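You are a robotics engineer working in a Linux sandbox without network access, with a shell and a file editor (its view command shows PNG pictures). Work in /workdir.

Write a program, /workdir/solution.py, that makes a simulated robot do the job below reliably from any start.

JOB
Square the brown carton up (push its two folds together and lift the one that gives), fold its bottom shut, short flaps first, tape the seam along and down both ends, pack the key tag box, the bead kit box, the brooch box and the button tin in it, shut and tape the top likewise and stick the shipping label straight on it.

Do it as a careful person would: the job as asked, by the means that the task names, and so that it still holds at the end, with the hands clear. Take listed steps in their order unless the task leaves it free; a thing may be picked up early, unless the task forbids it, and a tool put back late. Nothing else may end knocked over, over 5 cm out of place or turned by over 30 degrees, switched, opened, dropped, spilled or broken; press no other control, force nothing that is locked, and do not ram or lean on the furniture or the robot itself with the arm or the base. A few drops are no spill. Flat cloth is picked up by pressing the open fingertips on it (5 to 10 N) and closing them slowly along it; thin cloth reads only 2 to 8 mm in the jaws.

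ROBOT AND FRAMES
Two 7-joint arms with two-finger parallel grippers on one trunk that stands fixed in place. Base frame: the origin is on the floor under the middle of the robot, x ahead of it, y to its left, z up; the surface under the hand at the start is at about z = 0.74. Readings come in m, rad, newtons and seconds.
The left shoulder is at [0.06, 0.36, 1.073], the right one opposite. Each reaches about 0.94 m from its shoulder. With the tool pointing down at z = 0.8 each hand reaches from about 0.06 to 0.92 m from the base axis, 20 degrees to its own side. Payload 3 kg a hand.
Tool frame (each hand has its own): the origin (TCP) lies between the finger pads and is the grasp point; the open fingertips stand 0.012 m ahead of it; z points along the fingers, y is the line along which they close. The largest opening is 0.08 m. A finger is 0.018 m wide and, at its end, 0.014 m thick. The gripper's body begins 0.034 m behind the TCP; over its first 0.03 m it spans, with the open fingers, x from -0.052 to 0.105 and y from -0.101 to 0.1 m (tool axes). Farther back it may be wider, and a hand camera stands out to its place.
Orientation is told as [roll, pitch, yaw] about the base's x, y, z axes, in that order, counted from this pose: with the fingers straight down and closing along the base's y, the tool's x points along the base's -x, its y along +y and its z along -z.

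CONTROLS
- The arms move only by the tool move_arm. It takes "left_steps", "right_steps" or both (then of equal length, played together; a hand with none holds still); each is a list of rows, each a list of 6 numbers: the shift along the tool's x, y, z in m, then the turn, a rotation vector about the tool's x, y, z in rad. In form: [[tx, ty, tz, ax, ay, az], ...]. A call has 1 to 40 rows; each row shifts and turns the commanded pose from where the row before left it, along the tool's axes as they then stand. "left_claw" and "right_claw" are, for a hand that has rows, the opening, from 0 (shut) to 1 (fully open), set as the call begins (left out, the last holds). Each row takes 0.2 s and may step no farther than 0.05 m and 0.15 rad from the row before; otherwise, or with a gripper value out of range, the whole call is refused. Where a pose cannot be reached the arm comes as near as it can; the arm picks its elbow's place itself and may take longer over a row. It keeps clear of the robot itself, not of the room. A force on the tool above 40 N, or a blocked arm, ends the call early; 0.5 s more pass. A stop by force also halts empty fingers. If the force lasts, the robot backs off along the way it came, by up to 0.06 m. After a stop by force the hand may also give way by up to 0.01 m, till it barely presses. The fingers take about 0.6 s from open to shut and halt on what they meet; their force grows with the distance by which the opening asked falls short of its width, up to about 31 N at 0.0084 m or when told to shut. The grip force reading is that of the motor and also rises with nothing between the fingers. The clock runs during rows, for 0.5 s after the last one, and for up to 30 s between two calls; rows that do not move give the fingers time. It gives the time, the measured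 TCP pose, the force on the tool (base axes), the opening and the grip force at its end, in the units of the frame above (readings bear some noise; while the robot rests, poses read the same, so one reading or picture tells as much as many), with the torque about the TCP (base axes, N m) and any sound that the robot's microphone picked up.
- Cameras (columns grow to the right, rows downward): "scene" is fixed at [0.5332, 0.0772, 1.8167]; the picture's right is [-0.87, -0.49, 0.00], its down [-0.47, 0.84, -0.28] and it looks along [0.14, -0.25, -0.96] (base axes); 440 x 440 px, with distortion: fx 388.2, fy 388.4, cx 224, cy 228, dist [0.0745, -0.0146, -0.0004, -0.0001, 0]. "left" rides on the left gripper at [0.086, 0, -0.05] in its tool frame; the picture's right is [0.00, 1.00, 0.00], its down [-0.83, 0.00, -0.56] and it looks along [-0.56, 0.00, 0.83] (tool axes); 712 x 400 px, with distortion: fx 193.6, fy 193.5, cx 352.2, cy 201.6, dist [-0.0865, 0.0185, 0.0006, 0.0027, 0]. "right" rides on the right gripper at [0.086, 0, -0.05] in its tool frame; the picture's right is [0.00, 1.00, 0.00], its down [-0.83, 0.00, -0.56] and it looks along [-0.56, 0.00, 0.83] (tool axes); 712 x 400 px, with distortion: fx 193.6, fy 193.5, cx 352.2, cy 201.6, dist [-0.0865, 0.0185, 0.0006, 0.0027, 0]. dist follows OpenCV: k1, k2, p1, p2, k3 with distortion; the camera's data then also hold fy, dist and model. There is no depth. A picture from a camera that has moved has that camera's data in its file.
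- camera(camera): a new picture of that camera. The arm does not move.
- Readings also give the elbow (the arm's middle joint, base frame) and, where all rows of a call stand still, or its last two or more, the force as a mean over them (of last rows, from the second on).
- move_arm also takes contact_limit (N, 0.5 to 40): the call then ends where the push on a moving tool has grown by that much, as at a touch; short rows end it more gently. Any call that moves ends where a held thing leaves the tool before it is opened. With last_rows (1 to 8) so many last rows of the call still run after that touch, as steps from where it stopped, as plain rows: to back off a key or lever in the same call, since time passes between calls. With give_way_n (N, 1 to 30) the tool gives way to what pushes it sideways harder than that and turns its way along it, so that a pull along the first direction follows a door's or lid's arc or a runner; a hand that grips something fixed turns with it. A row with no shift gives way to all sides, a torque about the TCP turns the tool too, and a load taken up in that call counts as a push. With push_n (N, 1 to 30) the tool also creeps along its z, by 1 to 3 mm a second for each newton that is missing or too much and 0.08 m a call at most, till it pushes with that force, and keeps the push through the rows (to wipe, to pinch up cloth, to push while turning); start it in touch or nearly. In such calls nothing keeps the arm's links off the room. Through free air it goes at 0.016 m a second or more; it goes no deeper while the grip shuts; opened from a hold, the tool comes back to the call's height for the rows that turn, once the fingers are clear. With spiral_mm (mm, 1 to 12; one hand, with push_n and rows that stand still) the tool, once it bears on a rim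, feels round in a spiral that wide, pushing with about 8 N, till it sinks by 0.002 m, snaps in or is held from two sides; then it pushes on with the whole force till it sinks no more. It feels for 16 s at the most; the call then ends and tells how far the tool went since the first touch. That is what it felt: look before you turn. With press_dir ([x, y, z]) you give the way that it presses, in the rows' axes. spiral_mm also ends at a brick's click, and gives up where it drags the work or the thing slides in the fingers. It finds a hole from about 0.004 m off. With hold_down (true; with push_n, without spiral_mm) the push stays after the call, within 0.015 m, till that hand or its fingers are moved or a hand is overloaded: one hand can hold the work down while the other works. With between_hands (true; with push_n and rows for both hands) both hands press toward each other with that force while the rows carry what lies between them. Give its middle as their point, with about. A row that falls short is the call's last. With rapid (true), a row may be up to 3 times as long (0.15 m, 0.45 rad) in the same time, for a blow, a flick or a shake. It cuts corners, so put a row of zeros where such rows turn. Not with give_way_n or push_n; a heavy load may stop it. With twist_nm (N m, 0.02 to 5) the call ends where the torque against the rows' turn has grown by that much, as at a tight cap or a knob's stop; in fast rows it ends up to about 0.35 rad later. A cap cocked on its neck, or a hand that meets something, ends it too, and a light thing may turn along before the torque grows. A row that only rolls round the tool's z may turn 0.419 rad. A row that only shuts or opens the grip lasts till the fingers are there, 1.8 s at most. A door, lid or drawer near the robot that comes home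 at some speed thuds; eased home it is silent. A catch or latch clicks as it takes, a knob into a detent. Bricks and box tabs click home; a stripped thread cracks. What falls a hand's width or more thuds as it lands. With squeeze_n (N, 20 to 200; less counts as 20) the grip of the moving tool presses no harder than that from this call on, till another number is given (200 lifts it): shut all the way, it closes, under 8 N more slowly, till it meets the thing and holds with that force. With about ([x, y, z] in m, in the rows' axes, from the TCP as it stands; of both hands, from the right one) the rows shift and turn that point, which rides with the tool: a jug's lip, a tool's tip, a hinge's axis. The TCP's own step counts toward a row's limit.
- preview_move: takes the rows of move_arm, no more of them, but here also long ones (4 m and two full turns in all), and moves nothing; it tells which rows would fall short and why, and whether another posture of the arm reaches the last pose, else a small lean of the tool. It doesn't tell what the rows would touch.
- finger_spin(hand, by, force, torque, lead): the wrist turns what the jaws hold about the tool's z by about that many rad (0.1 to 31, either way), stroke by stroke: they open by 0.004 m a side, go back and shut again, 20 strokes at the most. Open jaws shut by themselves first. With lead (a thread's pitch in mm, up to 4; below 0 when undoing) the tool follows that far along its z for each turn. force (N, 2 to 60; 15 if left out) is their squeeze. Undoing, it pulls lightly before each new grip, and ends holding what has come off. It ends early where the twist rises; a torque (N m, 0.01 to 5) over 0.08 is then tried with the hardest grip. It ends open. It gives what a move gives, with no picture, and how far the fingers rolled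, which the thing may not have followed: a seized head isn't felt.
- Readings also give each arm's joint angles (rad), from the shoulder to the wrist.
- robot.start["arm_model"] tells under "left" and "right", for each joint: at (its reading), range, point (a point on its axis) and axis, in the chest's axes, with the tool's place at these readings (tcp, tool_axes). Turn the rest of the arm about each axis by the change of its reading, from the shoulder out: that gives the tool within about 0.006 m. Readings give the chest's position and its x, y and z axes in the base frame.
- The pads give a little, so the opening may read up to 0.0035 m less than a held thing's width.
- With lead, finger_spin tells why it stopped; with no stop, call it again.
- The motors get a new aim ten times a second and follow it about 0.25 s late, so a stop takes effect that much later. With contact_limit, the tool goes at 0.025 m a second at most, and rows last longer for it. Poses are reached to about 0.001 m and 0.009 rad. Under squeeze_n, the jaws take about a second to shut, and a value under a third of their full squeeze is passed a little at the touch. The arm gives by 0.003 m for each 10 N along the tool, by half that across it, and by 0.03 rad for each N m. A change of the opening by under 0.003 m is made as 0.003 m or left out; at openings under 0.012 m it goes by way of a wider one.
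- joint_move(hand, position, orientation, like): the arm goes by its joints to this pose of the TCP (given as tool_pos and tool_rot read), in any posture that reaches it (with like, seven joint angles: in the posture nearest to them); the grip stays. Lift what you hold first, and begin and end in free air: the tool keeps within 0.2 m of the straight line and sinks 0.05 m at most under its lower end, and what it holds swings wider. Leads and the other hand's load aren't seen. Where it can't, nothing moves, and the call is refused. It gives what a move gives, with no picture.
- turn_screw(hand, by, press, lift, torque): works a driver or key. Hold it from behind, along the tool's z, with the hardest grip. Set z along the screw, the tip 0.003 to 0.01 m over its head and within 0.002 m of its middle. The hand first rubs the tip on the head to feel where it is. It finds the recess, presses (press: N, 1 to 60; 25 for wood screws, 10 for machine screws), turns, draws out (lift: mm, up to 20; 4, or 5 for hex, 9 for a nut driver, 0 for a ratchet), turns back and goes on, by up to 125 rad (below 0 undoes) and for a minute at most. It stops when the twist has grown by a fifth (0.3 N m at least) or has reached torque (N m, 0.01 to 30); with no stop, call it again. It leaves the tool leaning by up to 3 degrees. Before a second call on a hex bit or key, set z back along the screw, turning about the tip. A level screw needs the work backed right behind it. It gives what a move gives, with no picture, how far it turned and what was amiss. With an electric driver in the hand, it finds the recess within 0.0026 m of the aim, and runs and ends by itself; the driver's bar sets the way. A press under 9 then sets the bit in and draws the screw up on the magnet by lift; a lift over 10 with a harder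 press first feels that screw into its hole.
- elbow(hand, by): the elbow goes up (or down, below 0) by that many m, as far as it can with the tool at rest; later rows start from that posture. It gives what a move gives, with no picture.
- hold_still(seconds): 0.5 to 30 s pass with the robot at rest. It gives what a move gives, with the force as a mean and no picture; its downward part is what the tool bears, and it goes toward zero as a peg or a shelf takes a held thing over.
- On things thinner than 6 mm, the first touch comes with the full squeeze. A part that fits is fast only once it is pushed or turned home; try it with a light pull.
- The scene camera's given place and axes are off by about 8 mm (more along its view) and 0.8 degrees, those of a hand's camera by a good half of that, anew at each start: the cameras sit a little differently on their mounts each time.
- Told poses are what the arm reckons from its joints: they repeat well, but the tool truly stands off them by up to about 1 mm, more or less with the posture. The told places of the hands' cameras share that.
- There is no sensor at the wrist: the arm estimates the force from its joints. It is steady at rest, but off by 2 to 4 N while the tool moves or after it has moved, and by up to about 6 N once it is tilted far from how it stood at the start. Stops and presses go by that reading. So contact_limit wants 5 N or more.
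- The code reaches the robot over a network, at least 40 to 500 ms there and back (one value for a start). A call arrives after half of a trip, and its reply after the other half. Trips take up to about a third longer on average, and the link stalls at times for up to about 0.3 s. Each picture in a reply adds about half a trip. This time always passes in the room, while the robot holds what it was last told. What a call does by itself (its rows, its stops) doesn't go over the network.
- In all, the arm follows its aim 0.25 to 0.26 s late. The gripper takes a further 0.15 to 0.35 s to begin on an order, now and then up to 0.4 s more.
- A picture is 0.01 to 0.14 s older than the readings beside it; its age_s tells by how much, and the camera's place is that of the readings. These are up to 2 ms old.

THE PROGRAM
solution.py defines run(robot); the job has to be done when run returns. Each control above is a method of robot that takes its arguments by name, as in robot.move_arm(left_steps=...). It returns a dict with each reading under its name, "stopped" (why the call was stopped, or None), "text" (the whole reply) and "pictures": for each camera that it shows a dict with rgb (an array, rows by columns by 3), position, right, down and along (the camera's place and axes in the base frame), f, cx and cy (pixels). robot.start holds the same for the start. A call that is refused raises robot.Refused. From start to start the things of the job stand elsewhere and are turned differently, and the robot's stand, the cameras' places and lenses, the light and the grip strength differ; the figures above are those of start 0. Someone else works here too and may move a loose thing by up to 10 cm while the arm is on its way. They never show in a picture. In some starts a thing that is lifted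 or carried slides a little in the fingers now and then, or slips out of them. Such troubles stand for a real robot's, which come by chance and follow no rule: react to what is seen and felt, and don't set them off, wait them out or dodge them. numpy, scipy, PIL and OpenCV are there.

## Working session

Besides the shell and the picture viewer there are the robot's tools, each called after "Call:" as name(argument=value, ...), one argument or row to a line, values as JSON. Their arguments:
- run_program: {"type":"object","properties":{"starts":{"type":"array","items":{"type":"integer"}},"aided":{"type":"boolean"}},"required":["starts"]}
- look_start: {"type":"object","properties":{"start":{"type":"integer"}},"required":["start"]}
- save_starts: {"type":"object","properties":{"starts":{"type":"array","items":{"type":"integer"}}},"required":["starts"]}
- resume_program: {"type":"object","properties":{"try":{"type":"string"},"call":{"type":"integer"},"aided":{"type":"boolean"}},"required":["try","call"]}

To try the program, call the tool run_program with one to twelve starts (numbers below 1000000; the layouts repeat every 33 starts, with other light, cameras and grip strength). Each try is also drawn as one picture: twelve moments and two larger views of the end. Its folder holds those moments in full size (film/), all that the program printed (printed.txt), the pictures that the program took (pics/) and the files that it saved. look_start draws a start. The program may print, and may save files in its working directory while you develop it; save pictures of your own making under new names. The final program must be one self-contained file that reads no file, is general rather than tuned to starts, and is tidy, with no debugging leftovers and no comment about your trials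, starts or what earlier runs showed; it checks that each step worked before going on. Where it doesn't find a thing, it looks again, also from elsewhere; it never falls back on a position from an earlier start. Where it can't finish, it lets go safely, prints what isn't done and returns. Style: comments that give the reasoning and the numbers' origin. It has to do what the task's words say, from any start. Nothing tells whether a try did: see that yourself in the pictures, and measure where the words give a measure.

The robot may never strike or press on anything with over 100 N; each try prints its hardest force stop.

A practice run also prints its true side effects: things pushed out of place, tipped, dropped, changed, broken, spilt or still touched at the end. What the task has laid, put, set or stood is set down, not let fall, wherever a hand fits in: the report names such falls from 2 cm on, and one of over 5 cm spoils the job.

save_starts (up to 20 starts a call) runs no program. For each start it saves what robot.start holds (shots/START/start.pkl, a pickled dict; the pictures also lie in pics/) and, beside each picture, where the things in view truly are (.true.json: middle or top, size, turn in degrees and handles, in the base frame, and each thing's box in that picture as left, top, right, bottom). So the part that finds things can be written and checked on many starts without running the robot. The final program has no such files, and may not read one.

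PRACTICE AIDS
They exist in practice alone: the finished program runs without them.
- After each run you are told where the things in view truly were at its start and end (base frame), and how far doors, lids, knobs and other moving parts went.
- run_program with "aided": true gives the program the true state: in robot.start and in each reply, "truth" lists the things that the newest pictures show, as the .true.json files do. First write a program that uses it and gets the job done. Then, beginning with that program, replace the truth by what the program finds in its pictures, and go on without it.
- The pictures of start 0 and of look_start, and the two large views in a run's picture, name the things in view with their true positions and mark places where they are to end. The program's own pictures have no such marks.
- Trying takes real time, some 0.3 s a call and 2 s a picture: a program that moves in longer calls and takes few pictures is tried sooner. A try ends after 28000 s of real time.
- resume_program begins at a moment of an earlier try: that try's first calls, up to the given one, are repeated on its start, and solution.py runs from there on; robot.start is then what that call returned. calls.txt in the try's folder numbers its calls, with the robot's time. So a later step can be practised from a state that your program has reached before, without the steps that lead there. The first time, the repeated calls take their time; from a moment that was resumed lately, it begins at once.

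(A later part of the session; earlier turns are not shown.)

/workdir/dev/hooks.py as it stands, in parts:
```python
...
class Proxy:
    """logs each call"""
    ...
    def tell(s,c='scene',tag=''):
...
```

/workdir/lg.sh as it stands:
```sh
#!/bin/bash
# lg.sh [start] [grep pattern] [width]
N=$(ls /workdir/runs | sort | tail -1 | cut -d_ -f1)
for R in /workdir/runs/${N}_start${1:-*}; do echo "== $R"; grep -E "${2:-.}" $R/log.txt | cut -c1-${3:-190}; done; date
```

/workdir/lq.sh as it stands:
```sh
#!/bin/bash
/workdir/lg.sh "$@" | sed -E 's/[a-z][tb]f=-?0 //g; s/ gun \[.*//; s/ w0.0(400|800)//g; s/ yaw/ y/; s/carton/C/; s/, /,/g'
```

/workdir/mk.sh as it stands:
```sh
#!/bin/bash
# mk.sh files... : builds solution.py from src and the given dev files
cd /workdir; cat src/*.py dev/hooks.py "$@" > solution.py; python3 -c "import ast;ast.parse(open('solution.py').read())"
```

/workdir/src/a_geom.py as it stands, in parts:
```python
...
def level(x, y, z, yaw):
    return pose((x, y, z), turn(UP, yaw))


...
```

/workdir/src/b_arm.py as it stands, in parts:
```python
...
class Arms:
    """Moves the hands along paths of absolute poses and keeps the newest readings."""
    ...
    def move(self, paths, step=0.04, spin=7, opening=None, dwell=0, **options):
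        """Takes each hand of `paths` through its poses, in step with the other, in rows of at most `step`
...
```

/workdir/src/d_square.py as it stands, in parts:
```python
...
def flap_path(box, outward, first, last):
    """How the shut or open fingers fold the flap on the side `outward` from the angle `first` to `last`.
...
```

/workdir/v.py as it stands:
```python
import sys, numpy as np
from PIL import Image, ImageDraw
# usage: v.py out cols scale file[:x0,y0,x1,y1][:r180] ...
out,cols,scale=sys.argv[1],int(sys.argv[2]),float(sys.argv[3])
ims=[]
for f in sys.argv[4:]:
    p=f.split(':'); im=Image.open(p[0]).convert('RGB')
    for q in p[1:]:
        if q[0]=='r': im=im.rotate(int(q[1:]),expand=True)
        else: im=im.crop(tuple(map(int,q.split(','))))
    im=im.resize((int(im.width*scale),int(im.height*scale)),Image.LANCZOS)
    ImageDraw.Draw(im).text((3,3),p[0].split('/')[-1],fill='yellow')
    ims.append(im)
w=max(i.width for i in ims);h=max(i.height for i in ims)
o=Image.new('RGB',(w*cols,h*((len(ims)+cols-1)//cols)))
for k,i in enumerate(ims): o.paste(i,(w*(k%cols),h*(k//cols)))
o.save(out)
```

```bash
cd /workdir; R=runs/062_start15; ls $R/film $R/pics | tr '\n' ' '; python3 v.py tmp/a.png 2 1.5 $R/film/*09*.png $R/film/*10*.png
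```

```text
runs/062_start15/film: 00_0s.png 01_19s.png 02_28s.png 03_33s.png 04_48s.png 05_60s.png 06_71s.png 07_80s.png 08_93s.png 09_101s.png 10_112s.png 11_123s.png  runs/062_start15/pics: 000_left.json 000_left.png 000_right.json 000_right.png 000_scene.json 000_scene.png 014_scene.json 014_scene.png 018_scene.json 018_scene.png 020_scene.json 020_scene.png 022_scene.json 022_scene.png 025_scene.json 025_scene.png 028_scene.json 028_scene.png 032_scene.json 032_scene.png 039_scene.json 039_scene.png 042_scene.json 042_scene.png 044_scene.json 044_scene.png 047_scene.json 047_scene.png 050_scene.json 050_scene.png 058_scene.json 058_scene.png 060_scene.json 060_scene.png 062_scene.json 062_scene.png 067_scene.json 067_scene.png 069_scene.json 069_scene.png 071_scene.json 071_scene.png 075_scene.json 075_scene.png 
```

```bash
cd /workdir; R=runs/062_start15; python3 v.py tmp/a.png 2 1.5 $R/film/08_93s.png $R/film/10_112s.png; python3 -c "
from PIL import Image; print(Image.open('$R/film/08_93s.png').size)"
```

```text
(640, 400)
```

View /workdir/tmp/a.png

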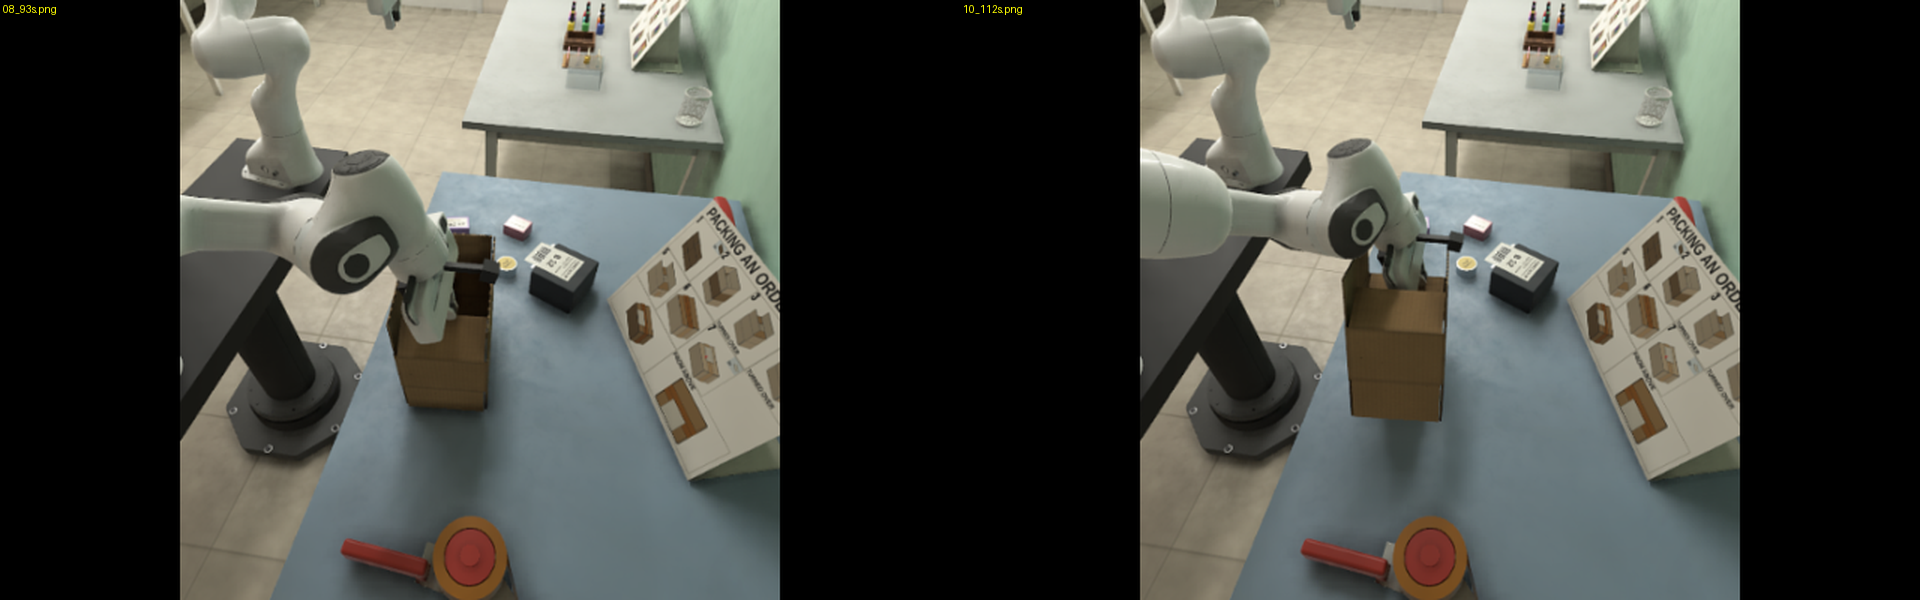

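```bash
cd /workdir; cat > dev/x7.py <<'EOF'
def run(robot):
    r=Proxy(robot,45); b=Arms(r)
    B=level(0.6505,-0.2205,0.866,-85.0)
    P=flap_path(B,(1,0,0),0,140)
    b.move({'right':P[0]},step=0.01)
    for i in range(0,28,2):
        b.move({'right':P[i+1:i+3]},step=0.01); r.tell('scene',str(i*5+10))
EOF
./mk.sh dev/ph.py dev/x7.py
```

```text
(no output)
```

Call:
resume_program(
  try="062_start15",
  call=45,
  aided=true,
)

```text
start 15: the program ran to its end; ended at 108 s after 29 calls; force stops 0; side effects: order carton back bottom is still touched; order carton right bottom is still touched; picture: runs/063_start15/film.png
truly, at the start (base frame, m): brown carton middle [0.623, -0.202, 0.742], turned -93.0 degrees; key tag box middle [0.573, 0.063, 0.754], turned 80.0 degrees; brown carton inside top [0.578, -0.2, 0.818], turned -93.0 degrees; bead kit box middle [0.567, 0.178, 0.757], turned 12.0 degrees; brooch box middle [0.735, 0.208, 0.756], turned -22.0 degrees; button tin middle [0.725, 0.06, 0.754], turned 59.0 degrees; shipping label middle [0.835, 0.037, 0.815], turned -117.0 degrees; brown carton left wall middle [0.624, -0.167, 0.748], turned to 2.0 degrees (shut 90.0, open 0.0); brown carton left bottom flap middle [0.539, -0.163, 0.748], turned to 0.0 degrees (shut 90.0, open 0.0); brown carton front bottom flap middle [0.534, -0.198, 0.742], turned to 0.0 degrees (shut 90.0, open 0.0); brown carton back wall middle [0.616, -0.351, 0.751], turned to 178.0 degrees (shut 90.0, open 0.0); brown carton left top flap middle [0.709, -0.17, 0.748], turned to 0.0 degrees (shut 90.0, open 0.0); brown carton front top flap middle [0.711, -0.205, 0.742], turned to 0.0 degrees (shut 90.0, open 0.0); brown carton back bottom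 flap middle [0.527, -0.347, 0.751], turned to 0.0 degrees (shut 90.0, open 0.0); brown carton back top flap middle [0.705, -0.355, 0.751], turned to 0.0 degrees (shut 90.0, open 0.0); brown carton right wall middle [0.614, -0.387, 0.744], turned to 2.0 degrees (shut 90.0, open 0.0)
truly, at the end (base frame, m): brown carton middle [0.572, -0.26, 0.868], turned -81.0 degrees; key tag box middle [0.573, 0.063, 0.754], turned 80.0 degrees; brown carton inside top [0.648, -0.249, 0.913], turned -81.0 degrees; bead kit box middle [0.567, 0.178, 0.757], turned 12.0 degrees; brooch box middle [0.735, 0.208, 0.756], turned -22.0 degrees; button tin middle [0.725, 0.06, 0.754], turned 59.0 degrees; shipping label middle [0.835, 0.037, 0.815], turned -117.0 degrees; brown carton right bottom flap middle [0.662, -0.327, 0.901], turned to 109.6 degrees (shut 90.0, open 0.0); brown carton back wall middle [0.725, -0.244, 0.868], turned to 92.7 degrees (shut 90.0, open 0.0); brown carton back bottom flap middle [0.724, -0.245, 0.957], turned to 1.2 degrees (shut 90.0, open 0.0); brown carton right wall middle [0.665, -0.363, 0.866], turned to 87.3 degrees (shut 90.0, open 0.0); brown carton front bottom flap middle [0.572, -0.262, 0.957], turned to 0.0 degrees (shut 90.0, open 0.0); brown carton right top flap middle [0.665, -0.361, 0.781], turned to 0.0 degrees (shut 90.0, open 0.0); brown carton back top flap middle [0.723, -0.243, 0.779], turned to 2.6 degrees (shut 90.0, open 0.0); brown carton left wall middle [0.632, -0.142, 0.87], turned to 87.3 degrees (shut 90.0, open 0.0); brown carton left bottom flap middle [0.632, -0.143, 0.955], turned to -0.0 degrees (shut 90.0, open 0.0)
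truly, parts that move: brown carton left wall turns from 90 (shut) to 0 (open) degrees: 2 at the start, 2 to 135 on the way, 87.3 at the end; brown carton left bottom flap turns from 90 (shut) to 0 (open) degrees: 0 at the start, 0 to 0 on the way, -0 at the end; brown carton front bottom flap turns from 90 (shut) to 0 (open) degrees: 0 at the start, 0 to 0 on the way, 0 at the end; brown carton back wall turns from 90 (shut) to 0 (open) degrees: 178 at the start, 45 to 178 on the way, 92.7 at the end; brown carton left top flap turns from 90 (shut) to 0 (open) degrees: 0 at the start, 0 to 0 on the way, -0 at the end; brown carton front top flap turns from 90 (shut) to 0 (open) degrees: 0 at the start, 0 to 0.8 on the way, 0.4 at the end; brown carton back bottom flap turns from 90 (shut) to 0 (open) degrees: 0 at the start, -0.1 to 1.2 on the way, 1.2 at the end; brown carton back top flap turns from 90 (shut) to 0 (open) degrees: 0 at the start, 0 to 2.6 on the way, 2.6 at the end
```

```bash
cd /workdir; ./lq.sh | sed 's/ w0.0[0-9]*//g' | paste - - | cut -c1-200
```

```text
== /workdir/runs/063_start15	#46 t90  R [0.673 -0.33 1.003] F[0 1.1 10.5] 
#47 t91  R [0.672 -0.32 1.003] F[-1.2 -2.3 13] 	  TRUTH#48 10 bw=90 lw=90 rbf=8 rw=90 C [0.575,-0.227,0.866] y -85.0 tilt 90
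#49 t92  R [0.671 -0.307 1] F[-1.4 0.5 12.5] 	  TRUTH#50 20 bw=90 lw=90 rbf=18 rw=90 C [0.575,-0.227,0.866] y -85.0 tilt 90
#51 t94  R [0.67 -0.295 0.995] F[-2.2 1.9 12.4] 	  TRUTH#52 30 bw=90 lw=90 rbf=28 rw=90 C [0.575,-0.227,0.867] y -85.0 tilt 90
#53 t95  R [0.669 -0.285 0.987] F[-0.8 0.5 11.4] 	  TRUTH#54 40 bw=91 lw=89 rbf=41 rw=89 C [0.574,-0.23,0.868] y -84.0 tilt 90
#55 t96  R [0.668 -0.276 0.977] F[0 1.4 8.3] 	  TRUTH#56 50 bw=91 lw=89 rbf=51 rw=89 C [0.573,-0.23,0.869] y -84.0 tilt 90
#57 t97  R [0.668 -0.269 0.966] F[1.3 -0.3 7] 	  TRUTH#58 60 bw=93 lw=87 rbf=61 rw=87 C [0.57,-0.233,0.866] y -83.0 tilt 90
#59 t99  R [0.669 -0.291 0.949] F[-1.4 2.1 4.6] 	  TRUTH#60 70 btf=1 bw=93 lw=87 rbf=75 rw=87 C [0.573,-0.261,0.866] y -83.0 tilt 90
#61 t100  R [0.67 -0.294 0.939] F[0 0.4 5.2] 	  TRUTH#62 80 btf=1 bw=93 lw=87 rbf=83 rw=87 C [0.574,-0.267,0.866] y -83.0 tilt 90
#63 t101  R [0.669 -0.286 0.929] F[0.2 -2.3 4.2] 	  TRUTH#64 90 btf=1 bw=92 lw=88 rbf=90 rw=88 C [0.573,-0.259,0.866] y -83.0 tilt 90
#65 t103  R [0.668 -0.274 0.922] F[-1.1 -0.3 5.2] 	  TRUTH#66 100 btf=1 bw=93 lw=87 rbf=96 rw=87 C [0.572,-0.247,0.866] y -83.0 tilt 90
#67 t104  R [0.668 -0.278 0.915] F[0.3 1 4.6] 	  TRUTH#68 110 btf=1 bw=93 lw=87 rbf=103 rw=87 C [0.572,-0.25,0.866] y -83.0 tilt 90
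#69 t105  R [0.668 -0.28 0.911] F[-2.7 2.3 7.2] 	  TRUTH#70 120 btf=1 bw=93 lw=87 rbf=106 rw=87 C [0.572,-0.252,0.867] y -83.0 tilt 90
#71 t106  R [0.668 -0.285 0.909] F[-1.5 3.7 13.1] 	  TRUTH#72 130 bbf=1 btf=2 bw=93 lw=87 rbf=108 rw=87 C [0.572,-0.257,0.867] y -82.0 tilt 90
#73 t107  R [0.669 -0.288 0.908] F[-2.8 6.7 17.8] 	  TRUTH#74 140 bbf=1 btf=3 bw=93 lw=87 rbf=110 rw=87 C [0.572,-0.26,0.868] y -81.0 tilt 90
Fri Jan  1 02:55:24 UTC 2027	
```

```bash
cd /workdir; ls; ls src dev; cat mk.sh lq.sh lg.sh; cat src/a_geom.py
```

```text
dev
kk.py
kt.py
last.sh
lay.py
lg.sh
lq.sh
mk.sh
old
pics
plans.py
runs
shots
solution.py
src
start0
tab.py
tmp
v.py
dev:
aik.py
cam.py
core.py
e1.py
e10.py
e11.py
e12.py
e13.py
e14.py
e15.py
e16.py
e17.py
e18.py
e19.py
e2.py
e20.py
e21.py
e22.py
e23.py
e24.py
e25.py
e26.py
e3.py
e4.py
e5.py
e6.py
e7.py
e8.py
e9.py
hooks.py
kin.py
lib0.py
ph.py
plan.py
x1.py
x2.py
x3.py
x4.py
x5.py
x6.py
x7.py
x8.py

src:
a_geom.py
b_arm.py
d_square.py
#!/bin/bash
# mk.sh files... : builds solution.py from src and the given dev files
cd /workdir; cat src/*.py dev/hooks.py "$@" > solution.py; python3 -c "import ast;ast.parse(open('solution.py').read())"
#!/bin/bash
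/workdir/lg.sh "$@" | sed -E 's/[a-z][tb]f=-?0 //g; s/ gun \[.*//; s/ w0.0(400|800)//g; s/ yaw/ y/; s/carton/C/; s/, /,/g'
#!/bin/bash
# lg.sh [start] [grep pattern] [width]
N=$(ls /workdir/runs | sort | tail -1 | cut -d_ -f1)
for R in /workdir/runs/${N}_start${1:-*}; do echo "== $R"; grep -E "${2:-.}" $R/log.txt | cut -c1-${3:-190}; done; date
import cv2
import numpy as np
from scipy import ndimage, optimize
from scipy.spatial.transform import Rotation

# ---------------------------------------------------------------- geometry
# Poses are 4 x 4 matrices, lengths are in metres and angles in degrees unless said otherwise.

UP = np.array([0., 0., 1.])
TABLE = 0.74


class Trouble(Exception):
    """A step did not work and cannot be made good."""


def vec(*values):
    return np.array(values, float)


def unit(v):
    return np.asarray(v, float) / np.linalg.norm(v)


def sind(angle):
    return np.sin(np.radians(angle))


def cosd(angle):
    return np.cos(np.radians(angle))


def heading(v):
    return np.degrees(np.arctan2(v[1], v[0]))


def wrap(angle, period=360):
    return (angle + period / 2) % period - period / 2


def turn(axis, angle):
    return Rotation.from_rotvec(unit(axis) * np.radians(angle)).as_matrix()


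def pose(place=(0, 0, 0), rotation=np.eye(3)):
    T = np.eye(4)
    T[:3, :3], T[:3, 3] = rotation, place
    return T


def level(x, y, z, yaw):
    return pose((x, y, z), turn(UP, yaw))


def inv(T):
    return pose(-T[:3, :3].T @ T[:3, 3], T[:3, :3].T)


def at(T, points):
    return np.asarray(points, float) @ T[:3, :3].T + T[:3, 3]


def shifted(T, offset):
    return pose(T[:3, 3] + offset, T[:3, :3])


def raised(T, height):
    return shifted(T, UP * height)


def backed(T, distance):
    """The tool pose T drawn back along its fingers."""
    return T @ pose((0, 0, -distance))


def axes(z, x):
    """The rotation with that z axis whose x axis lies as near to x as it can."""
    z = unit(z)
    x = unit(np.asarray(x, float) - np.dot(x, z) * z)
    return np.column_stack([x, np.cross(z, x), z])


def placed(point, rotation, local):
    """The pose with that rotation which brings its own point `local` to `point`."""
    return pose(np.asarray(point, float) - rotation @ np.asarray(local, float), rotation)


def about(point, axis, angle):
    return placed(point, turn(axis, angle), point)


def angle_between(A, B):
    return np.degrees(np.arccos(np.clip((np.trace(A[:3, :3].T @ B[:3, :3]) - 1) / 2, -1, 1)))


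def distance(A, B):
    return np.linalg.norm(A[:3, 3] - B[:3, 3])


def blend(A, B, share):
    spin = Rotation.from_matrix(A[:3, :3].T @ B[:3, :3]).as_rotvec()
    return pose(A[:3, 3] + share * (B[:3, 3] - A[:3, 3]),
                A[:3, :3] @ Rotation.from_rotvec(spin * share).as_matrix())


def pieces(A, B, step, spin):
    return max(1, int(np.ceil(max(distance(A, B) / step, angle_between(A, B) / spin) - 1e-3)))


def densify(path, step=0.02, spin=4):
    dense = [path[0]]
    for A, B in zip(path, path[1:]):
        n = pieces(A, B, step, spin)
        dense += [blend(A, B, (i + 1) / n) for i in range(n)]
    return dense


def sweep(first, last, step):
    """Values from first to last, both included, no farther apart than step."""
    return np.linspace(first, last, max(1, int(np.ceil(abs(last - first) / step - 1e-6))) + 1)
```

```bash
cd /workdir; cat src/b_arm.py
```

```text
# ---------------------------------------------------------------- the arms
# The rows of move_arm are followed by the least joint motion, so where the joints end up depends on
# the posture that a path is begun in. Paths are therefore rehearsed on this model of the arm (link
# lengths and ranges as in robot.start["arm_model"], the ranges less 0.035 rad that the arm keeps off).

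HANDS = ('left', 'right')
DOWN = np.diag([-1., 1., -1.])          # the tool's axes at orientation [0, 0, 0]
JOINT_LOW = vec(-2.862, -1.728, -2.862, 0.105, -2.862, -0.576, -3.648)
JOINT_HIGH = vec(2.862, 1.728, 2.862, 3.037, 2.862, 3.124, 2.077)
SHOULDER = {'left': vec(0.06, 0.36, 1.073), 'right': vec(0.06, -0.36, 1.073)}
MIRROR = {'left': vec(-1, 1, -1, 1, -1, 1, -1), 'right': np.ones(7)}
LINKS = np.array([(0, 0, 0), (0, 0, 0), (0, 0, 0.316), (0.0825, 0, 0), (-0.0825, 0, 0.384), (0, 0, 0),
                  (-0.088, 0, 0.107)])
FLANGE = 0.1                            # from the last joint to the TCP
SAFE_HEIGHT = 1.1                       # a hand is clear of all that stands on the table from here up


def spins(k, angles):
    """Rotations about the coordinate axis k by an array of angles in rad."""
    i, j = (k + 1) % 3, (k + 2) % 3
    R = np.zeros(np.shape(angles) + (3, 3))
    R[..., k, k] = 1
    R[..., i, i] = R[..., j, j] = np.cos(angles)
    R[..., j, i] = np.sin(angles)
    R[..., i, j] = -np.sin(angles)
    return R


def chain(hand, Q):
    """For postures Q (n x 7): the tool's axes and place, and each joint's place and axis."""
    R, p = np.eye(3)[None], np.tile(SHOULDER[hand], (len(Q), 1))
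    places, directions = [], []
    for i in range(7):
        k = 1 if i % 2 else 2
        p = p + R @ LINKS[i]
        R = R @ spins(k, Q[:, i] * MIRROR[hand][i])
        places.append(p)
        directions.append(R[:, :, k] * MIRROR[hand][i])
    return R, p + R[:, :, 2] * FLANGE, np.stack(places, 1), np.stack(directions, 1)


def postures(hand, T, samples=48):
    """Postures that reach T: the last joint is sampled and the other six follow in closed form."""
    q7 = np.tile(np.linspace(JOINT_LOW[6], JOINT_HIGH[6], samples), 2)
    branch = np.repeat([1., -1.], samples)
    R6 = T[:3, :3] @ spins(2, -q7 * MIRROR[hand][6])
    reach = SHOULDER[hand] - T[:3, 3] + R6 @ (LINKS[6] + UP * FLANGE)
    upper, fore = LINKS[2] + LINKS[3], LINKS[4]
    a, b = np.linalg.norm(upper), np.linalg.norm(fore)
    with np.errstate(invalid='ignore'):
        q4 = (np.pi - np.arccos((a * a + b * b - (reach * reach).sum(1)) / (2 * a * b))
              + np.arctan2(upper[0], upper[2]) + np.arctan2(-fore[0], fore[2]))
        v4 = spins(1, -q4) @ -upper - fore
        v6 = np.einsum('nji,nj->ni', R6, reach)
        q6 = np.arctan2(-v6[:, 0], v6[:, 2]) + branch * np.arccos(v4[:, 2] / np.hypot(v6[:, 0], v6[:, 2]))
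    q6 = wrap(q6 - 1.3, 2 * np.pi) + 1.3
    u = np.einsum('nij,nj->ni', spins(1, q6), v6)
    q5 = wrap(np.arctan2(v4[:, 1], v4[:, 0]) - np.arctan2(u[:, 1], u[:, 0]), 2 * np.pi)
    S = R6 @ spins(1, -q6) @ spins(2, -q5) @ spins(1, -q4)
    Q = np.vstack([np.c_[np.arctan2(s * S[:, 1, 2], s * S[:, 0, 2]), s * np.arccos(np.clip(S[:, 2, 2], -1, 1)),
                         np.arctan2(s * S[:, 2, 1], -s * S[:, 2, 0]), q4, q5, q6, q7 * MIRROR[hand][6]]
                   for s in (1, -1)]) * MIRROR[hand]
    return Q[np.isfinite(Q).all(1)]


def freedom(Q, places):
    """What is left of each range, in rad, and of the room round elbow and wrist (0.2 m count as 1 rad)."""
    left = np.minimum(Q - JOINT_LOW, JOINT_HIGH - Q)
    left[:, 3] = np.minimum(left[:, 3], Q[:, 3] - 0.6)      # the arm is straight at 0.47 rad
    elbow, wrist = places[:, 3], places[:, 4]
    return np.c_[left, 5 * (np.hypot(elbow[:, 0], elbow[:, 1]) - 0.2), 5 * (elbow[:, 2] - 0.88),
                 5 * (wrist[:, 2] - 0.82), 5 * (np.hypot(wrist[:, 0], wrist[:, 1]) - 0.25)]


def follow(hand, Q, path):
    """Yields postures, joint places and freedoms along the path as the arm would go it from each of Q."""
    Q = np.array(Q, float).reshape(-1, 7)
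    for T in densify(path):
        before = Q
        for _ in range(2):
            R, p, places, directions = chain(hand, Q)
            D = T[:3, :3] @ R.transpose(0, 2, 1)
            error = np.c_[T[:3, 3] - p, 0.15 * (D[:, 2, 1] - D[:, 1, 2]), 0.15 * (D[:, 0, 2] - D[:, 2, 0]),
                          0.15 * (D[:, 1, 0] - D[:, 0, 1])]
            J = np.concatenate([np.cross(directions, p[:, None] - places), 0.3 * directions], 2)
            Q = Q + (J @ np.linalg.solve(J.transpose(0, 2, 1) @ J + 2.5e-5 * np.eye(6), error[..., None]))[..., 0]
        # Near a singular posture the joints race or the tool falls behind; both count as lost freedom.
        yield Q, places, np.c_[freedom(Q, places), 2 * (0.5 - np.abs(Q - before).max(1)),
                               1 - 250 * np.linalg.norm(error, axis=1)]


def rehearse(hand, Q, path):
    """The least freedom along the path for each starting posture; below 0 the path is not followed."""
    return np.min([free.min(1) for _, _, free in follow(hand, Q, path)], 0)


def best_posture(hand, path):
    """The posture to begin the path in, with its least freedom."""
    Q = postures(hand, path[0])
    Q = Q[freedom(Q, chain(hand, Q)[2]).min(1) > -0.1]
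    if not len(Q):
        return None, -9.
    least = rehearse(hand, Q, path)
    return Q[least.argmax()], least.max()


class Arms:
    """Moves the hands along paths of absolute poses and keeps the newest readings."""

    def __init__(self, robot):
        self.robot, self.now = robot, robot.start
        self.aim = {hand: self.measured(hand) for hand in HANDS}

    def measured(self, hand):
        tilt = Rotation.from_euler('xyz', self.now[hand + '_tool_rot']).as_matrix()
        return pose(self.now[hand + '_tool_pos'], tilt @ DOWN)

    def force(self, hand):
        return np.array(self.now[hand + '_contact_force'])

    def width(self, hand):
        return self.now[hand + '_width']

    def joints(self, hand):
        return np.array(self.now[hand + '_joint angles'])

    def move(self, paths, step=0.04, spin=7, opening=None, dwell=0, **options):
        """Takes each hand of `paths` through its poses, in step with the other, in rows of at most `step`
        and `spin`. Returns whether a touch that was asked for ended the move."""
        paths = {hand: [path] if isinstance(path, np.ndarray) else path for hand, path in paths.items()}
        dense = {hand: [self.aim[hand]] for hand in paths}
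        for goals in zip(*paths.values()):
            n = max(pieces(dense[hand][-1], goal, step, spin) for hand, goal in zip(paths, goals))
            for hand, goal in zip(paths, goals):
                begin = dense[hand][-1]
                dense[hand] += [blend(begin, goal, (i + 1) / n) for i in range(n)]
        dense = {hand: path + [path[-1]] * dwell for hand, path in dense.items()}
        claws = {hand + '_claw': float(np.clip(gap / 0.08, 0, 1)) for hand, gap in (opening or {}).items()}
        for first in range(0, len(next(iter(dense.values()))) - 1, 40):
            part = {hand: path[first:first + 41] for hand, path in dense.items()}
            steps = {hand + '_steps': [self.row(A, B) for A, B in zip(path, path[1:])] for hand, path in part.items()}
            self.now = self.robot.move_arm(**steps, **claws, **options)
            claws = {}
            stopped = self.now['stopped']
            for hand, path in part.items():
                # The arm gives 0.3 mm a newton; what lies beyond twice that was not reached.
                slack = 0.006 + np.linalg.norm(self.force(hand)) / 1500
                if distance(self.measured(hand), path[-1]) > slack or angle_between(self.measured(hand), path[-1]) > 4:
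                    stopped = stopped or 'the %s hand fell short' % hand
            for hand, path in part.items():
                self.aim[hand] = self.measured(hand) if stopped else path[-1]
            if stopped and 'contact_limit' in options and self.now['stopped']:
                return True
            if stopped:
                raise Trouble(stopped)
        return False

    @staticmethod
    def row(A, B):
        D = inv(A) @ B
        return [float(v) for v in (*D[:3, 3], *Rotation.from_matrix(D[:3, :3]).as_rotvec())]

    def grip(self, opening, **options):
        self.move({hand: self.aim[hand] for hand in opening}, opening=opening, **options)

    def swing(self, hand, T, posture):
        """Goes to T in the given posture, by the joints."""
        orientation = Rotation.from_matrix(T[:3, :3] @ DOWN).as_euler('xyz')
        self.now = self.robot.joint_move(hand=hand, position=T[:3, 3].tolist(), orientation=orientation.tolist(),
                                         like=posture.tolist())
        self.aim[hand] = T
        if self.now['stopped'] or distance(self.measured(hand), T) > 0.01:
            self.aim[hand] = self.measured(hand)
            raise Trouble(self.now['stopped'] or 'the %s hand fell short' % hand)

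    @staticmethod
    def overhead(hand, T):
        """The pose from which T is come down on: at a safe height, and no farther out than is easily reached."""
        wrist = at(T, (0, 0, -0.2)) + UP * max(0., SAFE_HEIGHT - T[2, 3])
        out = (wrist - SHOULDER[hand]) * (1, 1, 0)
        excess = max(0., np.linalg.norm(out) - np.sqrt(max(0.68 ** 2 - (wrist[2] - SHOULDER[hand][2]) ** 2, 0.1)))
        return shifted(T, wrist - at(T, (0, 0, -0.2)) - excess * unit(out))

    def easiest(self, hand, paths):
        """The number of that path which leaves the arm most freedom."""
        return int(np.argmax([best_posture(hand, [self.overhead(hand, path[0])] + path)[1] for path in paths]))

    def prepare(self, hand, path):
        """Brings a free hand over the beginning of a path, in a posture that can go all of it."""
        way = [self.overhead(hand, self.aim[hand]), self.overhead(hand, path[0])]
        direct = rehearse(hand, self.joints(hand), [self.aim[hand]] + way + path)[0]
        posture, best = (None, direct) if direct > 0.45 else best_posture(hand, way[1:] + path)
        if direct > best - 0.15:
            self.move({hand: way})
        else:
            self.move({hand: way[0]})
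            self.swing(hand, way[1], posture)
```

```bash
cd /workdir; cat src/d_square.py; cat dev/hooks.py; cat dev/ph.py; cat dev/x6.py; cat dev/x7.py
```

```text
# ---------------------------------------------------------------- the carton
# The flat carton's frame lies on the table under its middle: x runs from the fold that gives when it
# is lifted to the other fold, y toward the top flaps. The box's frame lies in its middle: x runs
# along the seam toward the right hand, z toward the flaps that are up.

LEN, WID, HGT, FLAP, CARD = 0.22, 0.15, 0.101, 0.075, 0.0035
END, SIDE, TOP = LEN / 2 + CARD, WID / 2 + CARD, HGT / 2 + CARD     # outer faces, from the box's middle
TIP = vec(-0.009, 0, 0.012)             # the fingertips' edge on the side away from the camera


def together(stages):
    """Turns a list of poses for both hands into a path for each hand."""
    return {hand: [stage[hand] for stage in stages] for hand in stages[0]}


def fold_poses(flat, angle, press, rise=0., down=0.):
    """The hands on the two folds when the tube is open by `angle` and its lower wall rises by `rise`
    toward the left. They press `press` into the folds, and the right hand `down` along its wall."""
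    span = LEN + 0.002
    foot = vec(span / 2 - WID / 2 * cosd(min(angle, 90)), 0, CARD)      # keeps the tube's middle in place
    wall = vec(cosd(angle - rise), 0, sind(angle - rise))
    left_fold = foot + span * vec(-cosd(rise), 0, sind(rise))
    right_fold = foot + (WID - down) * wall
    # The left hand leans back before the rising wall, but keeps its camera higher than the goods. In the
    # end the wall lies against the hand's body, 0.043 m beside and 0.057 m behind the fingertips.
    back = np.clip(angle - 50, 0, 20)
    height = 0.018 * sind(back) + np.interp(angle, (45, 70), (0, 0.012))
    slope = cosd(angle) / sind(angle) if angle > 45 else 1.
    body = (height + 0.043 * sind(back) + 0.057 * cosd(back)) * slope - 0.043 * cosd(back) + 0.057 * sind(back)
    left = left_fold + vec(press - CARD * sind(angle) + min(height * slope, body), 0, height - CARD)
    # The right hand leans over the tube and hooks its fingers round the fold, to push it down as well.
    over = np.interp(angle, (35, 75), (0, 44))
    lap = np.interp(angle, (40, 70), (CARD, 0.009))
    right = right_fold + vec(CARD * sind(angle) - press, 0, 0.6 * CARD * sind(over))
    return {'left': flat @ placed(left, axes((sind(back), 0, -cosd(back)), (-1, 0, 0)), TIP),
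            'right': flat @ placed(right, axes((sind(over), 0, -cosd(over)), (1, 0, 0)), TIP - (0, 0, lap))}


def clamp_pose(hand, box, along, press, near):
    """A hand with its open fingertips end-on against its end wall, `along` from the middle toward the box's z,
    where its camera is. Set across the wall's width, the four fingertips also hold the tube square. They
    slip if they lean much, so the wrist is only 10 degrees higher and `near` degrees nearer to the robot."""
    end, camera = (1 if hand == 'right' else -1), box[:3, 2]
    lean = camera @ (10 * UP + near * np.cross(box[:3, 0], UP))
    # At 0.04 m from the middle, the hand's body clears the table while the box lies on its side.
    point = at(box, (end * (END - press + 0.009 * abs(sind(lean))), 0.04, along))
    return placed(point, axes(-end * cosd(lean) * box[:3, 0] - sind(lean) * camera, camera), (0, 0, 0.012))


def quarter_turn(box, goal):
    """The box's way up, round its seam by a quarter turn, and down to `goal`."""
    high = TABLE + np.hypot(SIDE, HGT / 2 + FLAP) + 0.025
    first, last = raised(box, high - box[2, 3]), raised(goal, high - goal[2, 3])
    return [box] + [blend(first, last, share) for share in sweep(0, 1, 1 / 9)] + [goal]


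def flap_path(box, outward, first, last):
    """How the shut or open fingers fold the flap on the side `outward` from the angle `first` to `last`.
    A push from the side would shove the light box away. So they press on the flap's edge and draw it in,
    and step over to its face once that can be pressed downward."""
    outward = np.asarray(outward, float)
    short = outward[0] != 0
    hinge = outward * (LEN / 2 + CARD / 2, WID / 2 + CARD / 2, 0) + (0, 0.008 * short, HGT / 2 - CARD * short)
    # Leaning by 20 degrees, the hand with its camera just fits between the upright long flaps.
    rotation = axes((0, sind(20), -cosd(20)), (0, 1, 0))
    path = []
    for angle in sweep(first, last, 5):
        along, face = UP * cosd(angle) - outward * sind(angle), outward * cosd(angle) + UP * sind(angle)
        radius = np.interp(angle, (60, 65, 90, 135), (FLAP - 0.003, 0.06, 0.045, 0.036))
        point = hinge + radius * along + face * CARD / 2 * np.clip(angle / 10, 0, 1)
        if angle > 60 and short:
            point += outward * 0.014 * np.clip((90 - angle) / 5, -1, 1)     # the fingers' outer edge bears
        path.append(box @ placed(point, rotation, TIP))
    return path
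import pickle, json, time
LOG=open('log.txt','a')
def fmt(x):
    if isinstance(x,np.ndarray): return '['+' '.join(('%.4f'%v).rstrip('0').rstrip('.') for v in x.ravel())+']'
    if isinstance(x,float): return '%.4g'%x
    return str(x)
def log(*a):
    print(*[fmt(x) for x in a],file=LOG); LOG.flush()
class Proxy:
    """logs each call"""
    def __init__(s,robot,base=0):
        s.r=robot; s.start=robot.start; s.Refused=robot.Refused; s.n=base; s.truth={}; s.fresh=[]; s.note(robot.start); s.quiet=False
    def note(s,r):
        if r.get('truth') is not None:
            s.fresh=[t['name'].replace('brown carton ','') for t in r['truth']]
            for n,t in zip(s.fresh,r['truth']): s.truth[n]=t
    def __getattr__(s,name):
        def f(**kw):
            try: r=getattr(s.r,name)(**kw)
            except s.Refused as e:
                log('  REFUSED',name,str(e)[:200]); s.n+=1; raise
            s.n+=1
            if name=='camera': s.note(r); return r
            if name=='preview_move': return r
            hs=[h for h in HANDS if h+'_steps' in kw or kw.get('hand')==h]
            out='#%d t%.0f %s'%(s.n,r['time_s'],'' if name=='move_arm' else name)
            for h in hs:
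                out+=' %s %s F%s w%.4f'%(h[0].upper(),fmt(np.round(r[h+'_tool_pos'],3)),fmt(np.round(r[h+'_contact_force'],1)),r[h+'_width'])
                if name=='joint_move': out+=' q'+fmt(np.round(r[h+'_joint angles'],2))
            extra=[l for l in r['text'].split('\n') if l and not l.startswith(('time_s','left','right','chest','stops so far'))]
            log(out,('>> '+' | '.join(extra)[:200]) if extra else '')
            return r
        return f
    def tell(s,c='scene',tag=''):
        s.camera(camera=c); T=s.truth; out=[]
        for n in s.fresh:
            if 'now' in T[n]: out.append('%s=%.0f'%(''.join(w[0] for w in n.split()),T[n]['now']))
        out.sort()
        for n in ('brown carton','red tape gun'):
            if n in s.fresh: out.append('%s %s yaw %s tilt %s'%(n.split()[-1],T[n]['centre'],T[n]['yaw'],T[n]['tilt']))
        log('  TRUTH#%d'%s.n,tag,' '.join(out))
def true_flat(r):
    t=r.truth['brown carton']; return level(*t['centre'][:2],TABLE,t['yaw'])@pose((0.075,0,0))
def true_box(r,xh=(0,-1,0)):
    """upright box from the walls seen"""
    T=r.truth; xh=np.array(xh,float); c={n:np.array(T[n]['centre']) for n in ('brown carton','back wall','left wall','right wall') if n in r.fresh}
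    yaw=None
    for n in ('back wall',):
        u=np.array(T[n]['pivot'])-np.array(T[n]['centre']); u[2]=0; u=unit(u)*np.sign(u@xh)
    if 'left wall' in c and 'right wall' in c: m=(c['left wall']+c['right wall'])/2; u=c['right wall']-c['left wall']; u[2]=0; u=unit(u)*np.sign(u@xh)
    else: m=(np.array(T['brown carton']['centre'])+np.array(T['back wall']['centre']))/2
    B=level(*m,heading(u)); log('  BOX',np.round(m,4),round(heading(u),1),sorted(c)); return B
def square_up(r,b,C):
    st=lambda a,p=0.003,rise=0,down=0: fold_poses(C,a,p,rise,down)
    pre={h:raised(T,0.08) for h,T in st(0,-0.012).items()}
    main=together([st(a) for a in range(20,136,5)])
    b.prepare('left',[pre['left'],st(0)['left']]+main['left'][:19])
    b.prepare('right',[pre['right'],st(0)['right']]+main['right'])
    b.move(pre,opening={'left':0.04,'right':0.04})
    b.move(st(0,-0.012),step=0.012)
    b.move(st(0,0.007),step=0.004)
    def lifted(p):
        H=st(0,p); H['left']=shifted(H['left'],UP*0.04+C[:3,0]*0.002); return H
    b.move(lifted(0.007),step=0.006)
    b.move(lifted(0.017),step=0.003); r.tell()
    def press(a): return max(0.004,0.017-0.075*(1-cosd(a))*1.1)
    b.move(together([st(14,press(14),10),st(18,press(18),5),st(22,press(22),0)]),step=0.006)
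    b.move(together([st(a,press(a)) for a in range(25,71,5)]),step=0.01,spin=3); r.tell()
    b.move(together([st(a,0.006,down=0.003) for a in range(75,91,5)]),step=0.006); r.tell()
    b.move(together([st(a,0.006,down=0.003) for a in range(95,106,5)]),step=0.006); r.tell()
    b.move({'right':st(105,0.006,down=0.005)['right']},step=0.003)
    L=b.aim['left']
    b.move({'left':[shifted(L,-C[:3,0]*0.02+UP*0.02),shifted(L,-C[:3,0]*0.13+UP*0.15)]},step=0.02); r.tell()
    b.move({'right':[st(a,0.002,down=0.005)['right'] for a in range(110,131,5)]},step=0.008)
    b.move({'right':[st(a,0.002,down=0.004)['right'] for a in (135,137)]},step=0.004); r.tell()
    b.move({'right':[st(a,0.0,down=0.003)['right'] for a in range(130,79,-5)]},step=0.012)
    b.move({'right':shifted(b.aim['right'],C[:3,0]*0.03+UP*0.06)},step=0.01); r.tell()
def RX(a): return pose(rotation=turn((1,0,0),a))
def turn_over(r,b,box,goal,along):
    way=quarter_turn(box,goal); P={}
    for h in HANDS:
        opts=[[clamp_pose(h,box,along,-0.025,n)]+[clamp_pose(h,B,along,0.006,n) for B in way]+[clamp_pose(h,goal,along,-0.02,n)] for n in (-8,0,8)]
        P[h]=opts[b.easiest(h,opts)]
        b.prepare(h,P[h])
    b.move({h:P[h][0] for h in HANDS},opening={h:0.035 for h in HANDS})
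    b.move({h:P[h][1] for h in HANDS},step=0.006); r.tell()
    b.move({h:P[h][2:-2] for h in HANDS},step=0.02,spin=5); r.tell()
    b.move({h:P[h][-2] for h in HANDS},step=0.008); r.tell()
    b.move({h:P[h][-1] for h in HANDS},step=0.008)
    b.move({h:shifted(P[h][-1],UP*0.15+(1 if h=='right' else -1)*0.02*goal[:3,0]) for h in HANDS}); r.tell()
def park(b,h):
    T=pose((0.4,0.4 if h=='left' else -0.55,1.15),DOWN)
    b.move({h:b.overhead(h,b.aim[h])}); b.swing(h,T,best_posture(h,[T,T])[0])
def fold_flaps(r,b,B):
    for out,last,gap in (((1,0,0),140,0),((-1,0,0),140,0),((0,1,0),92,0.05),((0,-1,0),92,0.05)):
        P=flap_path(B,out,0,last); over=raised(P[0],0.04)
        if out[0]==1: b.prepare('right',[over]+P)
        b.move({'right':over},opening={'right':gap})
        b.move({'right':P[0]},step=0.01)
        b.move({'right':P[1:13]},step=0.01); r.tell()
        b.move({'right':P[13:]},step=0.01); r.tell()
        b.move({'right':P[-1:12:-2]+[pose(P[13][:3,3]*(1,1,0)+over[:3,3]*UP,over[:3,:3])]},step=0.02); r.tell()
def run(robot):
    r=Proxy(robot); b=Arms(r); C=true_flat(r); park(b,'right')
    square_up(r,b,C)
    lying=raised(C,SIDE)@RX(90)
    up=level(0.65,-0.22,0.866,-85)
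    turn_over(r,b,lying,up,0.02)
    park(b,'left'); r.tell(); B=true_box(r)
    fold_flaps(r,b,B); true_box(r)
def run(robot):
    r=Proxy(robot,45); b=Arms(r)
    B=level(0.6505,-0.2205,0.866,-85.0)
    P=flap_path(B,(1,0,0),0,140)
    b.move({'right':P[0]},step=0.01)
    for i in range(0,28,2):
        b.move({'right':P[i+1:i+3]},step=0.01); r.tell('scene',str(i*5+10))
```

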